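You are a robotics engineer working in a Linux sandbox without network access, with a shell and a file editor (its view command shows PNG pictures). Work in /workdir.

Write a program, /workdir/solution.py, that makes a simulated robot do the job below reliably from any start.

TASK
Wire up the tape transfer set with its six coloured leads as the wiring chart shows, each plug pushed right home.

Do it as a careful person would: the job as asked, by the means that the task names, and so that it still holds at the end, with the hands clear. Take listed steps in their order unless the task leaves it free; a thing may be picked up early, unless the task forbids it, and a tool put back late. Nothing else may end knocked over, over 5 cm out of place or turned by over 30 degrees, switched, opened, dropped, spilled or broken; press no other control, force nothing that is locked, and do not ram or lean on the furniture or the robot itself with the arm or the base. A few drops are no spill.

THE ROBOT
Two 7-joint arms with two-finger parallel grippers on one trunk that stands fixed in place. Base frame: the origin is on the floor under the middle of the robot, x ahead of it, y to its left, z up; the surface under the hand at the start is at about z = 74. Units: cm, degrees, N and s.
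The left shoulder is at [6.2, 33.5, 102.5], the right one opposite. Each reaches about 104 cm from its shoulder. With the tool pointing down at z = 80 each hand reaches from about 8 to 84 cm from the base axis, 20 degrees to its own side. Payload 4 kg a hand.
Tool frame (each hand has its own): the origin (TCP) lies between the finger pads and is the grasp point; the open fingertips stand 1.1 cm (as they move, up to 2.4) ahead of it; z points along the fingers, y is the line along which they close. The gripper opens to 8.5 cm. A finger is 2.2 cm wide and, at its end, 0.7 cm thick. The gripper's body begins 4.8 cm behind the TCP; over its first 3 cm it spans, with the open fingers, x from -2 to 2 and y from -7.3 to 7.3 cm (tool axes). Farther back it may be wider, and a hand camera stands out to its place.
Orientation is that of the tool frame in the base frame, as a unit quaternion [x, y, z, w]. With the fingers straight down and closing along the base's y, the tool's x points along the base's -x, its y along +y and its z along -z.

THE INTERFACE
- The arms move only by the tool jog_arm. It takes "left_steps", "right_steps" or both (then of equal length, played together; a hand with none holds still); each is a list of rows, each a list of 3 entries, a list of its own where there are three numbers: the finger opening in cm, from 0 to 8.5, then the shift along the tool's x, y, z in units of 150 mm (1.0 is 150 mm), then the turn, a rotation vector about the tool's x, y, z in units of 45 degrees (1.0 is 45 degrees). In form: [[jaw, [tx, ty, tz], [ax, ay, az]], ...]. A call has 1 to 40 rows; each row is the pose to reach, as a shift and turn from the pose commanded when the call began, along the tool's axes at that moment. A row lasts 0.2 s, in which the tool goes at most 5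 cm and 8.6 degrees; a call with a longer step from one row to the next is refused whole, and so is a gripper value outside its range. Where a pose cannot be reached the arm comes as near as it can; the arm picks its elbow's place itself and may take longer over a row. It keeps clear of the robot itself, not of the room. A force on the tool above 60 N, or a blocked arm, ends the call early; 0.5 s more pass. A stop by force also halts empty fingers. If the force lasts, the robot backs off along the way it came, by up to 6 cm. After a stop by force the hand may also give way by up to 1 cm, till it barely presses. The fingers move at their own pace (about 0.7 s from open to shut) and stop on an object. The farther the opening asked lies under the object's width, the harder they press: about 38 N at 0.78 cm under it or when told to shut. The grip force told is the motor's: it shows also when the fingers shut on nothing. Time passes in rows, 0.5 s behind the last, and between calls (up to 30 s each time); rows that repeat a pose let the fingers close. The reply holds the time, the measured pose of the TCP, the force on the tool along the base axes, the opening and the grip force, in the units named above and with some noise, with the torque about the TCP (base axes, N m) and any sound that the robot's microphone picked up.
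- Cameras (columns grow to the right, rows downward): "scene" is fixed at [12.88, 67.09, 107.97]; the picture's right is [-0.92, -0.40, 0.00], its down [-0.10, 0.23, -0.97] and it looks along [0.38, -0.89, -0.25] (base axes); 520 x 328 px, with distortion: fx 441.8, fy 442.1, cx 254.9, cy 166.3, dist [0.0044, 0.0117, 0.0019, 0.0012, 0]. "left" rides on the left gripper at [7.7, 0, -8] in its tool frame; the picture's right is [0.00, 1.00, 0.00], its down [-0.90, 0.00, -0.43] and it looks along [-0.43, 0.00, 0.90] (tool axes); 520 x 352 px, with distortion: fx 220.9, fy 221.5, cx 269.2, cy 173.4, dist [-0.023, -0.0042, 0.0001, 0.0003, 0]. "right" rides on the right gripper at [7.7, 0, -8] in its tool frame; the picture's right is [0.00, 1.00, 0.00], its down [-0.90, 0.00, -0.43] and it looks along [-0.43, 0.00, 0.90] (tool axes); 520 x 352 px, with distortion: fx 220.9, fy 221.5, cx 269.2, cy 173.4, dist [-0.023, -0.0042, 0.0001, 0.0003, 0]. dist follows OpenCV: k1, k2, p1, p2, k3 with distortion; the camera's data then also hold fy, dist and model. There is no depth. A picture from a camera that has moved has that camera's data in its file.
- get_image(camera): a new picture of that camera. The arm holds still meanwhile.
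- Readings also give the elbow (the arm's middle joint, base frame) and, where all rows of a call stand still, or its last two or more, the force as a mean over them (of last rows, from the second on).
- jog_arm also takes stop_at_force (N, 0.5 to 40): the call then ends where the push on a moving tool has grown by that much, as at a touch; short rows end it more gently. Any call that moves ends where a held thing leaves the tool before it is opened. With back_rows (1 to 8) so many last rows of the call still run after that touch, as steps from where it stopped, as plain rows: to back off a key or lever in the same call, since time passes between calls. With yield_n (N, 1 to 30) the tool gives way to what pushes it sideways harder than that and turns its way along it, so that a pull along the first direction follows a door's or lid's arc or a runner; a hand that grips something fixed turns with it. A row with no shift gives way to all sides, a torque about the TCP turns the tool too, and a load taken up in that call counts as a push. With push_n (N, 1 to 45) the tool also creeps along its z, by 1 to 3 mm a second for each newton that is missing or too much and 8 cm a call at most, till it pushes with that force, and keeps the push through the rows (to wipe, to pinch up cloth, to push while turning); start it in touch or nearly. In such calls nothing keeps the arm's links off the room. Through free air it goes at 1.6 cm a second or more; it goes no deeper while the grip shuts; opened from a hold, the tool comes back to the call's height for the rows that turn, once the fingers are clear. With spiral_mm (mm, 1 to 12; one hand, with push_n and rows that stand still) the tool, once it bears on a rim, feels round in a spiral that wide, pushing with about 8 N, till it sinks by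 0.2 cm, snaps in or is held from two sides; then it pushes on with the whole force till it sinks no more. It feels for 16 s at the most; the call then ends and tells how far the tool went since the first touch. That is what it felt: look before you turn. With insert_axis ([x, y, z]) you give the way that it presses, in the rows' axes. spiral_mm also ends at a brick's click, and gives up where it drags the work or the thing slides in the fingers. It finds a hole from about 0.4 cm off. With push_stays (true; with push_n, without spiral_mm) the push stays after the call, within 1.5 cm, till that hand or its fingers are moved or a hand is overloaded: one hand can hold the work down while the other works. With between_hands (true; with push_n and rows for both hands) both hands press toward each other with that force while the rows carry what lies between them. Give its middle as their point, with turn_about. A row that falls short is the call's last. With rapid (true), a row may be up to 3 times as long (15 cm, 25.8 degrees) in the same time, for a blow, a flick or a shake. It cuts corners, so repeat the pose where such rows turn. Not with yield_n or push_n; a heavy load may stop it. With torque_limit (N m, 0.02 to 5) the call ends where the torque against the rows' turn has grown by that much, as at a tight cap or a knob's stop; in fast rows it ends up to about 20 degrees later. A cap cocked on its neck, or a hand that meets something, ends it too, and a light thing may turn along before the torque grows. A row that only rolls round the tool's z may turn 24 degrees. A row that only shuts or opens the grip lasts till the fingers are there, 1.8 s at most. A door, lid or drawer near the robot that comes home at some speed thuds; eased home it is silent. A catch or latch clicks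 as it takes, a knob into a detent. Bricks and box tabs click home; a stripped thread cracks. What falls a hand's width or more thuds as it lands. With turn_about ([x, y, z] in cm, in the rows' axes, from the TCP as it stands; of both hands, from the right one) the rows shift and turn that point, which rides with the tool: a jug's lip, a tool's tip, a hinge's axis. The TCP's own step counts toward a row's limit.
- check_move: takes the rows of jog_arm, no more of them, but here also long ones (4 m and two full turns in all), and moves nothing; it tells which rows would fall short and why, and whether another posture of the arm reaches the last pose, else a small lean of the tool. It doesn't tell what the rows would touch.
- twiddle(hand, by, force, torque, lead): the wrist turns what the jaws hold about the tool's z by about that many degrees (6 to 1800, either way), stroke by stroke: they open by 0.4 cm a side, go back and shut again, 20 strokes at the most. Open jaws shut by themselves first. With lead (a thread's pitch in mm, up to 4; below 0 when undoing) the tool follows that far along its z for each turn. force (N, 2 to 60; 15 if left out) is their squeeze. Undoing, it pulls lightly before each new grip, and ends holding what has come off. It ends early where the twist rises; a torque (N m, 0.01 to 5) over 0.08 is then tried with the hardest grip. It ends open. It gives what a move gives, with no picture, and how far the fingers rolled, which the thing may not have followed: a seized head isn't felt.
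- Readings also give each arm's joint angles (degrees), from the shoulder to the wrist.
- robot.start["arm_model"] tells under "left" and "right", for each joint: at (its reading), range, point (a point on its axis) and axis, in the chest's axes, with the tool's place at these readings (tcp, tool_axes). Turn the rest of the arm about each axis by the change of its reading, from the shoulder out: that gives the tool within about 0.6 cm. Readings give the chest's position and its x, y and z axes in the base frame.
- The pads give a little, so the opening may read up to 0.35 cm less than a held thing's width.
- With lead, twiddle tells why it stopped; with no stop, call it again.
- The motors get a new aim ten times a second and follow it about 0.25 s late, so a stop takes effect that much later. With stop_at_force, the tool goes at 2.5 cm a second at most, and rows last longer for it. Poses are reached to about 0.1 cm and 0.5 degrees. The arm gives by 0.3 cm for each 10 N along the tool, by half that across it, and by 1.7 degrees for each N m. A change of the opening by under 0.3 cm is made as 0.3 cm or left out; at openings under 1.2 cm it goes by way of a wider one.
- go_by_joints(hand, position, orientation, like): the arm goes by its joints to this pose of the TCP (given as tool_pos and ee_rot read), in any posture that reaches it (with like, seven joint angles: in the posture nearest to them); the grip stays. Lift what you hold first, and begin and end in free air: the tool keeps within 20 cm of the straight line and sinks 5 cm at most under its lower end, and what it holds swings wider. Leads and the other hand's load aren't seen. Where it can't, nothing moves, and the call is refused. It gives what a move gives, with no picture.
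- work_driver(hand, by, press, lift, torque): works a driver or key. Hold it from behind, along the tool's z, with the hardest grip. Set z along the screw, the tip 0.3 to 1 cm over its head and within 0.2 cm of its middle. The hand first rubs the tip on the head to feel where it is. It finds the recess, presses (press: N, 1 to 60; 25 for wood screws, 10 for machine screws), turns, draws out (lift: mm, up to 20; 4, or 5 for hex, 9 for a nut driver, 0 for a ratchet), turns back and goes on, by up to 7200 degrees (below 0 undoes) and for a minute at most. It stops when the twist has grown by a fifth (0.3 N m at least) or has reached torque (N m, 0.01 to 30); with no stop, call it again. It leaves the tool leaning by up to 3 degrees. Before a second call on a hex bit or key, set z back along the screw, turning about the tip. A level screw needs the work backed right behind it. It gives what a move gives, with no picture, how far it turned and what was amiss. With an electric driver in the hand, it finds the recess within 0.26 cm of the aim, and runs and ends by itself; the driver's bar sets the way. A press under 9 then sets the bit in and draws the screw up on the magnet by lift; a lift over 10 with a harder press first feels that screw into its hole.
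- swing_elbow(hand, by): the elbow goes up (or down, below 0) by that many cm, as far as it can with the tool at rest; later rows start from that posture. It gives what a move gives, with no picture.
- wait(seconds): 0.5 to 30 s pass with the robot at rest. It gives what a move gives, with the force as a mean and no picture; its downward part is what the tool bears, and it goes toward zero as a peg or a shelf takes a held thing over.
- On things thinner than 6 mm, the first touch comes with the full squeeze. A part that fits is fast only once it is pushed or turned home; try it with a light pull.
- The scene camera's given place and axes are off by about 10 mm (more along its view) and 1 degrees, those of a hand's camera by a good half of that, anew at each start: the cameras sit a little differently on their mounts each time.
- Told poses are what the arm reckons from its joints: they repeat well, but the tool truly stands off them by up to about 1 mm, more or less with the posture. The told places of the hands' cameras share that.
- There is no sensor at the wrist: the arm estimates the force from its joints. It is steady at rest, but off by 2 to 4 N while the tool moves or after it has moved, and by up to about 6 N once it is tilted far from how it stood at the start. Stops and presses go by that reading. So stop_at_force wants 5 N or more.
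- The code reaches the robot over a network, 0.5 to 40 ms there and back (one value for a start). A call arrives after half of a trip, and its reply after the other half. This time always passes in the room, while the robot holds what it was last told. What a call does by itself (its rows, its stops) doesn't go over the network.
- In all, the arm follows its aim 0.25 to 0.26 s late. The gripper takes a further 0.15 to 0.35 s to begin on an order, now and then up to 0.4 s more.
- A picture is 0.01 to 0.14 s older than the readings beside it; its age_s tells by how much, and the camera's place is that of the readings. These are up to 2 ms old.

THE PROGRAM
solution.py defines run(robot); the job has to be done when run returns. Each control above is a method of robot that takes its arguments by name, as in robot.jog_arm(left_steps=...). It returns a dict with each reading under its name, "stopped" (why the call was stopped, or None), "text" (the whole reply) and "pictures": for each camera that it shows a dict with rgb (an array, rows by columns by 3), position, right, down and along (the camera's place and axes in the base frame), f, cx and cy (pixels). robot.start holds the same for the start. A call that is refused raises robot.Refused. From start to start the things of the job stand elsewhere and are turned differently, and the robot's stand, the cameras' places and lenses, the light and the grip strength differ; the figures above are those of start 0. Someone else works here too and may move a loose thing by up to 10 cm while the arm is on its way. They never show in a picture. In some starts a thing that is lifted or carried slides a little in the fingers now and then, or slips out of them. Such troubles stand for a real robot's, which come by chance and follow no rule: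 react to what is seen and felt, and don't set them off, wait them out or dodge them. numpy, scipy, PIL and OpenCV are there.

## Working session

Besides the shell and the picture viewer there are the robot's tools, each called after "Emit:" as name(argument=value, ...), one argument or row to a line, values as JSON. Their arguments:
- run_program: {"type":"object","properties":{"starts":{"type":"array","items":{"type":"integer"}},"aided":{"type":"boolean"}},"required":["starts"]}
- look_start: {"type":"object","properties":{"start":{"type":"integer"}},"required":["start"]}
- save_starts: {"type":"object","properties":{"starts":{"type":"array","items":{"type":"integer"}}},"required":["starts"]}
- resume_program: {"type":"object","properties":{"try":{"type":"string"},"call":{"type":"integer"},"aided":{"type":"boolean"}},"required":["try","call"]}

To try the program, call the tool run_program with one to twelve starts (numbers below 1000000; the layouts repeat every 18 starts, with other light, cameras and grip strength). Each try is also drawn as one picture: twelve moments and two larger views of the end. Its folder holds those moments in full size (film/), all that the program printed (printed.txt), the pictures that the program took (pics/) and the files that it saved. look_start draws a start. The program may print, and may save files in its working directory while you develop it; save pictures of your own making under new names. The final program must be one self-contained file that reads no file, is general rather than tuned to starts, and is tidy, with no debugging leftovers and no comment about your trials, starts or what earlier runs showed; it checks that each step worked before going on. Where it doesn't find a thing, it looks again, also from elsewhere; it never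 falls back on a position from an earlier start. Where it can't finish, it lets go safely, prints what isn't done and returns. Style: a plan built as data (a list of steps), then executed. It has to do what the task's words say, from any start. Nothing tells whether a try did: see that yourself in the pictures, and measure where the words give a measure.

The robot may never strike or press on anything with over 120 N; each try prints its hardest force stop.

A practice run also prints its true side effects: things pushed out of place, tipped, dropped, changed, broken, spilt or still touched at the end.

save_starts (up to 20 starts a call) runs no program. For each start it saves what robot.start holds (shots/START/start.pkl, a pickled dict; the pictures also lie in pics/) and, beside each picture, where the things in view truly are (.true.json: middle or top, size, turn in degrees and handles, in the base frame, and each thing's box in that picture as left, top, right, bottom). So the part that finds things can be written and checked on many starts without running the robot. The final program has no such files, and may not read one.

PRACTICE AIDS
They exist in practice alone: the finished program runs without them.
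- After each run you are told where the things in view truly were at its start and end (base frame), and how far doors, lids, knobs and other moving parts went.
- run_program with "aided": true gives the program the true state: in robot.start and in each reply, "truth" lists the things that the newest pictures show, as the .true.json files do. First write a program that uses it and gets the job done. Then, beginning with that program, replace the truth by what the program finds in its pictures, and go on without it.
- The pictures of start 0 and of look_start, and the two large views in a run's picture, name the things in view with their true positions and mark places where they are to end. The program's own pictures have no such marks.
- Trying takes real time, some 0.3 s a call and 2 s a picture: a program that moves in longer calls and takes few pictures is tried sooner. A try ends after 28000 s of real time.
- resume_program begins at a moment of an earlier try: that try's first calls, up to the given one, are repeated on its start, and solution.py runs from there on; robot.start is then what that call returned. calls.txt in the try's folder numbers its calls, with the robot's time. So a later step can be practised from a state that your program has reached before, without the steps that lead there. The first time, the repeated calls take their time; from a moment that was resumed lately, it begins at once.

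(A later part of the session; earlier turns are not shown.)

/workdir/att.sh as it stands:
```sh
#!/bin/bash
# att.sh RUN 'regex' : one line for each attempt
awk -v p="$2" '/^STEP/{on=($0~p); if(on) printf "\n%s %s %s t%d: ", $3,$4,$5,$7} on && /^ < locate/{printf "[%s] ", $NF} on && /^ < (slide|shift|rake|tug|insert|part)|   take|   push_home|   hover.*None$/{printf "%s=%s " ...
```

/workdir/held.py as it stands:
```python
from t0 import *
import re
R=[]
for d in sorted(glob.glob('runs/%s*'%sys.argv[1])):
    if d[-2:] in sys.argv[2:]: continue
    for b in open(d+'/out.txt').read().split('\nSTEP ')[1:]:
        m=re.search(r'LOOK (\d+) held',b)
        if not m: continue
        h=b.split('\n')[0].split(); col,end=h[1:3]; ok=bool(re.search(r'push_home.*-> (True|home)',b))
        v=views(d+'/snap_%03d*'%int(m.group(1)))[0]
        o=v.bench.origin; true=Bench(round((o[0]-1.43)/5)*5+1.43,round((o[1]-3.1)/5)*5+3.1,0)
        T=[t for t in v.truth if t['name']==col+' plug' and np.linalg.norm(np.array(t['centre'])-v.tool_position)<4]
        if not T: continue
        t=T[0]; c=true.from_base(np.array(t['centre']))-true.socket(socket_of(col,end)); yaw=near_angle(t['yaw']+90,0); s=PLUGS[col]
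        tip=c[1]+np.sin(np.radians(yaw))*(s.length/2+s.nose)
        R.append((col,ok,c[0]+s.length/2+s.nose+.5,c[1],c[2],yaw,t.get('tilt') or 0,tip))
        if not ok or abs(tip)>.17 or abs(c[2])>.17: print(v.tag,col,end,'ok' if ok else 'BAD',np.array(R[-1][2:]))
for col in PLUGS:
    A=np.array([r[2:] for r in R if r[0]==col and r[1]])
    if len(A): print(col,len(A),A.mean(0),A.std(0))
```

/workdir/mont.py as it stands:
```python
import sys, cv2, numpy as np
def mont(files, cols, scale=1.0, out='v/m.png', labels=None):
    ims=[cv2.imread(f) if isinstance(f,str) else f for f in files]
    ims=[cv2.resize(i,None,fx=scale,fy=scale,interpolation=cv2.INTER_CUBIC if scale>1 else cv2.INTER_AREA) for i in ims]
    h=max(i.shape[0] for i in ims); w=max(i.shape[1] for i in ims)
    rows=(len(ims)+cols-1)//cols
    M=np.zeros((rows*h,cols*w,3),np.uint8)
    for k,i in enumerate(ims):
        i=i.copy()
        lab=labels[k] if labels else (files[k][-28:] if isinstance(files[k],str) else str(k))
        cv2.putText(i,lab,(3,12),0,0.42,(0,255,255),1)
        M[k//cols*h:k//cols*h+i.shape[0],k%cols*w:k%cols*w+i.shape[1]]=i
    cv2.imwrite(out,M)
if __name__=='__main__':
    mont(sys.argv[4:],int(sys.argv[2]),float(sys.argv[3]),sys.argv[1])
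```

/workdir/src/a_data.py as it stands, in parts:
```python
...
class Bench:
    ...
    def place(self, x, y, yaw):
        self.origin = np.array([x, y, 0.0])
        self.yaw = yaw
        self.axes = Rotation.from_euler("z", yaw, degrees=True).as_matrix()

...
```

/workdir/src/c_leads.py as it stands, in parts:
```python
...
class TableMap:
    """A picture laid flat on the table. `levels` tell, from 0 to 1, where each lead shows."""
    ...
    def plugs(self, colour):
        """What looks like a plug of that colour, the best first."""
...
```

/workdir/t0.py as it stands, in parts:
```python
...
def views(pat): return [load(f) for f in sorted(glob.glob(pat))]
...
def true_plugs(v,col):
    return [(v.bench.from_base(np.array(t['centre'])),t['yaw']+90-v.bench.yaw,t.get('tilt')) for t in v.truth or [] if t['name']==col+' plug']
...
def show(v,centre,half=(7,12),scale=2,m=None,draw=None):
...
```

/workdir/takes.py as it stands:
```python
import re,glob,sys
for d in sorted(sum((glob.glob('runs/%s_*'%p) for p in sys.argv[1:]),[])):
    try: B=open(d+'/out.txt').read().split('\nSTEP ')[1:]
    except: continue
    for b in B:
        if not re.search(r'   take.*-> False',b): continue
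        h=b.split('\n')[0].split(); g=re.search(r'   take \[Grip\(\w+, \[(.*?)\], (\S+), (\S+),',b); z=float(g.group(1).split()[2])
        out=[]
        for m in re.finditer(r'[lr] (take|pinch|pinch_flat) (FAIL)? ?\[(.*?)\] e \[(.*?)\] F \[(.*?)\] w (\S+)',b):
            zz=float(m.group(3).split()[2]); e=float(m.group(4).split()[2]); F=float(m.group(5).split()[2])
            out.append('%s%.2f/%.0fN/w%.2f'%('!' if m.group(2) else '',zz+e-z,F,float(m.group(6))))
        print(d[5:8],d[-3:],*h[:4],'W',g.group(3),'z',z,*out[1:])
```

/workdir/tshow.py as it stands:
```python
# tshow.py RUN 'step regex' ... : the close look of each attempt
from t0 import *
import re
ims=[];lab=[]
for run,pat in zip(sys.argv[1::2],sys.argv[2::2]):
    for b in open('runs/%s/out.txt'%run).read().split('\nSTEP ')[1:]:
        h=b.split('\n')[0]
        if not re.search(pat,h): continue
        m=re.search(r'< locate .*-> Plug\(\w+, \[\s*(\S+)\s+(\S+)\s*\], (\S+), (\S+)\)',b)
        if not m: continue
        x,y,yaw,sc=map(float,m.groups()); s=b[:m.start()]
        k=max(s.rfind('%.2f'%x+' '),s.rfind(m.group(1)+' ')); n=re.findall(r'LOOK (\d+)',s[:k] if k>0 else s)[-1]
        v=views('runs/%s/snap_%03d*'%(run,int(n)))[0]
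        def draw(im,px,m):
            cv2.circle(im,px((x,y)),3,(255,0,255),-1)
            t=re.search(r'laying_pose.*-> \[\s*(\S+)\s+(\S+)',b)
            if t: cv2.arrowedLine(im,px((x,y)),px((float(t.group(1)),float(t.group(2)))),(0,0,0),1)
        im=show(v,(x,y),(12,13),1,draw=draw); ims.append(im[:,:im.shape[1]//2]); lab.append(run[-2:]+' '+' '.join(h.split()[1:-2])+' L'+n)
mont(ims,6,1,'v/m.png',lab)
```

```bash
cd /workdir && awk '/^STEP/{on=($0~"draw_out (grey|blue) n=0 ")} on' runs/028_start607/out.txt | grep "LOOK\|STEP" | awk '/LOOK/{printf "L%s ",$2; next} {print}'; cat > g1.py <<'E'
from t0 import *
ims=[];lab=[]
for n in map(int,sys.argv[5:]):
    v=views('runs/%s/snap_%03d*'%(sys.argv[1],n))[0]; m=TableMap(v,v.bench); c=(float(sys.argv[3]),float(sys.argv[4]))
    ims.append(show(v,c,(8,10),2,m)); lab.append('%d %s'%(n,[(p.place.round(1).tolist(),round(float(p.score),2)) for p in m.plugs(sys.argv[2])[:2]])); print(n,true_plugs(v,sys.argv[2]))
mont(ims,2,1,'v/m.png',lab)
E
python g1.py 028_start607 grey -14 -33 117 118 119 120 | cut -c1-200
```

```text
STEP draw_out grey n=0 t 714.0
L112 L113 L114 L115 L116 L117 L118 L119 L120 L121 L122 L123 L124 L125 L126 STEP draw_out blue n=0 t 803.7
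L127 L128 117 [(array([-11.06, -30.62,  74.5 ]), np.float64(91.99837671838024), 90), (array([-13.47, -76.52,  74.5 ]), np.float64(235.99837671838023), 90)]
118 [(array([-11.06, -30.62,  74.5 ]), np.float64(91.99837671838024), 90), (array([-13.47, -76.52,  74.5 ]), np.float64(235.99837671838023), 90)]
119 [(array([-11.06, -30.62,  74.5 ]), np.float64(91.99837671838024), 90), (array([-13.47, -76.52,  74.5 ]), np.float64(235.99837671838023), 90)]
120 [(array([-11.06, -30.62,  74.5 ]), np.float64(91.99837671838024), 90), (array([-13.47, -76.52,  74.5 ]), np.float64(235.99837671838023), 90)]
```

View /workdir/v/m.png

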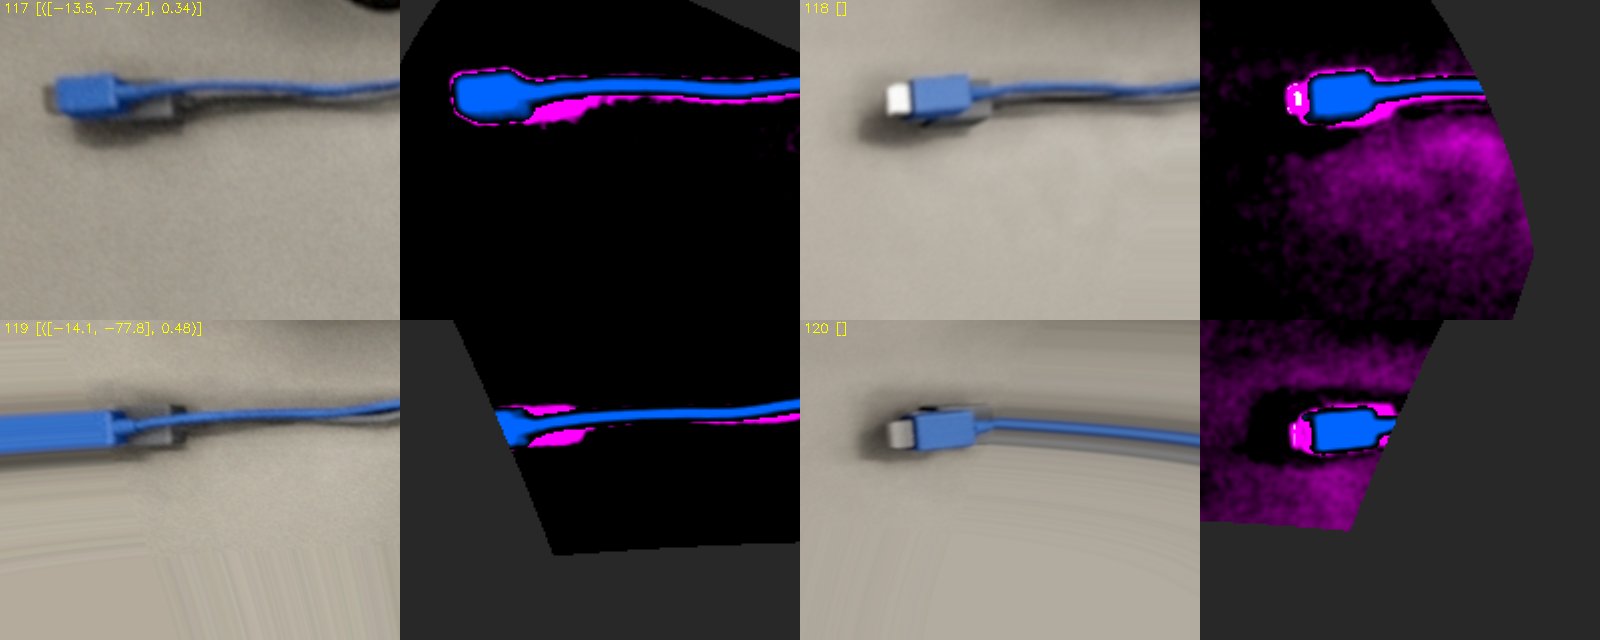

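```bash
cd /workdir && for s in pull_aside draw_out; do echo -n "$s: "; cat runs/02[4678]_*/out.txt | grep "^DONE $s" | awk '{print $4}' | sort -n | uniq -c | awk '{printf "n=%s:%s ",$2,$1}'; echo; done; echo "not found:"; grep -H "< locate.*None" runs/02[4678]_*/out.txt | grep -v "028_start607\|027_start607\|026_start516" | sed 's/runs.//; s/.out.txt: < locate//; s/-> None//' | tr '\n' ' ' | cut -c1-600; echo; ./att.sh 028_start625 'plug_in (grey|blue) left'; ./att.sh 028_start643 'plug_in (grey|blue) left'; awk '/^STEP/{on=($0~"plug_in grey left n=[12] ")} on' runs/028_start625/out.txt | grep "push_home\|plug_with \|held" | sed 's/  */ /g' | cut -c1-130 | awk 'NR%2==1' | head -24; python held.py 028 | head
```

```text
pull_aside: n=0:203 n=1:132 n=2:3 n=3:12 n=4:5 n=5:2 
draw_out: n=0:256 n=1:11 n=2:19 n=3:1 
not found:
024_start407 [1, grey, right]  024_start407 [2, grey, right]  024_start412 [3, yellow, right]  027_start625 [2, yellow, right]  028_start619 [0, blue, right]  028_start619 [1, blue, right]  028_start623 [1, grey, right]  028_start623 [2, grey, right]  


blue left n=0 t702: [1.00)] cord 
grey left n=0 t758: [0.76)] cord 
blue left n=1 t762: [1.00)] cord take=True shift=True 
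blue left n=2 t792: [1.00)] cord part=False take=True shift=True 
blue left n=3 t827: [0.99)] cord take=True part=True 
grey left n=1 t860: [0.89)] nothing take=True push_home=amiss insert=True 
grey left n=2 t917: [0.83)] nothing take=True push_home=amiss insert=True 
grey left n=3 t971: [0.87)] nothing take=True push_home=home insert=True 
blue left n=4 t1015: [0.99)] cord slide=True 
blue left n=5 t1032: [0.99)] nothing take=True push_home=home insert=True 

blue left n=0 t723: [1.00)] more 
grey left n=0 t775: [0.58)] more 
blue left n=1 t779: [1.00)] more slide=True 
blue left n=2 t796: [1.00)] nothing take=False insert=True 
blue left n=3 t817: [1.00)] nothing take=False insert=True 
grey left n=1 t835: [0.76)] cord take=True shift=True 
grey left n=2 t869: [0.83)] cord part=False take=True shift=True 
grey left n=3 t902: [0.98)] nothing take=True push_home=home insert=True 
blue left n=4 t938: [0.33)] more shift=False part=False hover=None shift=True 
blue left n=5 t1008: [0.32)] more shift=False part=False take=True FAIL(drag) tug=True 
blue left n=6 t1107: [0.79)] cord shift=False part=False take=True shift=True 
blue left n=7 t1142: [1.00)] nothing take=True push_home=home insert=True 
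>> plug_with [Grip(left, [-11.79 -26.97 76.53 94.79 8. 0. ], 3.00, 2.00, 1.10), grey, left]
 LOOK 131 held
 l push_home [ -2.53 -23.57 80.09 0.06 7.9 0.08] e [-0.14 -0.04 0. -0.14 0.12 -0.19] F [-3.2 -1.1 -1.3] w 1.99 q t 890.7
 l push_home [ -2.03 -23.63 80.12 0.17 8.03 0.24] e [-0.51 0.04 -0.01 -0.35 -0.35 -0.12] F [-8.9 0.7 1.3] w 1.99 q t 892.9
 l push_home [ -1.53 -23.68 80.31 0.42 8.63 0.07] e [-1.01 0.07 -0.2 -0.13 -0.95 0.36] F [-16.4 3.4 1.9] w 1.99 q t 895.2
 l push_home [ -1.03 -23.6 80.52 0.02 9.16 -0.3 ] e [-1.4 0.04 -0.39 -0.45 -1.82 0.09] F [-21.7 3.6 1. ] w 1.99 q t 897.4
 l push_home [ -0.53 -23.51 80.68 0.38 10.01 -0.15] e [-1.89 -0.09 -0.58 -0.33 -2.21 0.26] F [-28.1 4.2 0.2] w 1.99 q t 899.6
 l push_home [ -0.03 -23.38 80.79 0.38 10.53 -0.39] e [-2.25 -0.23 -0.75 -0.22 -2.74 0.49] F [-32.5 3.5 -0.2] w 1.99 q t 901.9
 l plug_with [ -3.88 -23.58 80.05 0. 8. 0. ] e [-0.05 0. -0.02 0.04 0.02 -0.01] F [-2.7 0.8 -1.3] w 1.99 q t 904.6
 < plug_with [Grip(left, [-11.79 -26.97 76.53 94.79 8. 0. ], 3.00, 2.00, 1.10), grey, left] -> None
 l plug_with [ -3.88 -23.58 82.18 0. 8. 0. ] e [-0.05 0.07 -0.01 0.03 0.14 -0.12] F [-2.8 0.1 -1.8] w 1.99 q t 940.3
 l push_home [ -2.78 -23.58 79.98 0. 8. 0. ] e [-0.06 -0.07 0.11 -0.54 -0.2 -0.08] F [-3.6 -0.3 -0.7] w 1.99 q t 945.7
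 l push_home [ -2.28 -23.53 80.03 0.43 8.29 0.14] e [-0.39 -0.1 0.06 -0.27 -0.38 -0.04] F [-10. 1.2 0.8] w 1.99 q t 948.0
 l push_home [ -1.78 -23.44 80.2 0.2 8.57 -0.08] e [-0.87 -0.15 -0.11 -0.27 -1. 0.19] F [-14.7 0.4 -0.2] w 1.99 q t 950.2
 l push_home [ -1.28 -23.39 80.33 0.37 9.26 -0.25] e [-1.29 -0.2 -0.25 -0.57 -1.69 0.14] F [-20. 1.1 0.1] w 1.99 q t 952.4
 l push_home [ -0.78 -23.28 80.47 0.41 9.62 -0.08] e [-1.75 -0.32 -0.41 -0.7 -2.17 0.32] F [-25.5 1.9 0.4] w 1.99 q t 954.7
 l push_home [ -0.28 -23.13 80.61 0.67 10.15 -0.17] e [-2.2 -0.46 -0.55 -0.86 -2.58 0.06] F [-31.2 2.1 0.9] w 1.99 q t 956.9
 push_home [left, [ -2.88 -23.58 79.98 0. 8. 0. ], 0.90] -> amiss
 l plug_with [-10.55 -23.45 78.58 44.27 8. 0. ] e [ 0. 0.02 0.03 -0.57 -0.29 0.12] F [-1.9 0.3 -2.3] w 1.99 q t 965.3
625_131_held grey left BAD [-0.08  0.    0.3   0.   80.    0.  ]
625_135_held grey left BAD [ 0.02 -0.1   0.2   0.   81.   -0.1 ]
628_114_held yellow right BAD [-0.13 -0.    0.1  -7.   83.   -0.28]
661_107_held green left ok [ 0.32  0.    0.2   0.   93.    0.  ]
yellow 24 [-0.02 -0.01 -0.01 -0.08 89.96 -0.02] [0.11 0.07 0.04 0.28 0.35 0.07]
white 24 [-0.   -0.    0.    0.   89.88 -0.  ] [0.11 0.07 0.05 0.76 0.78 0.08]
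red 24 [ 0.02 -0.02  0.   -0.17 89.75 -0.03] [0.1  0.06 0.04 0.37 1.05 0.06]
green 23 [  0.25  -0.01   0.   -15.65  90.22  -0.01] [ 0.13  0.05  0.06 50.72  0.66  0.05]
grey 22 [-0.03 -0.02  0.01  0.   90.09 -0.02] [0.15 0.06 0.04 0.52 0.42 0.07]
blue 5 [ 0.06 -0.04  0.08  0.4  90.4  -0.02] [0.08 0.05 0.04 0.49 0.8  0.06]
```

```bash
cd /workdir && python takes.py 028 | cut -c1-200; ./att.sh 028_start623 'plug_in grey right'; ./att.sh 028_start619 'pull_aside blue n=[01] t [4-9]|plug_in blue right'; python tshow.py 028_start643 'plug_in (blue|grey) left' 028_start642 'plug_in grey left'
```

```text
028 607 draw_out grey n=2 t W 0.45 z 76.4 1.08/13N/w1.51
028 607 plug_in blue left n=2 W 1.65 z 76.61 0.52/1N/w2.69 -0.02/3N/w2.71 -0.02/1N/w2.69 0.06/0N/w2.21 0.07/0N/w2.09
028 623 pull_aside grey n=1 t W 0.45 z 76.61 0.54/-0N/w1.48 0.13/5N/w1.48 0.18/-1N/w1.48 0.22/-2N/w0.96 0.22/-2N/w0.52 0.22/-2N/w0.08
028 642 plug_in grey left n=5 W 2.00 z 76.85 0.53/2N/w3.00 -0.22/3N/w3.00 -0.01/1N/w3.00 0.11/1N/w2.61 0.08/1N/w2.28 !0.47/2N/w1.08
028 643 plug_in blue left n=2 W 1.65 z 76.53 1.09/8N/w2.71
028 643 plug_in blue left n=3 W 1.65 z 76.53 1.07/8N/w2.71

grey right n=0 t1136: [0.81)] more 
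grey right n=1 t1211: [0.82)] more slide=True 
grey right n=2 t1230: [0.84)] nothing take=True push_home=home insert=True 

blue n=0 t t0: [0.99)] 
blue n=0 t t0: [None] 
blue n=1 t t0: take=True tug=True [None] 
blue n=0 t t0: [0.65)] 
blue right n=0 t1168: [0.99)] nothing take=True push_home=home insert=True 
```

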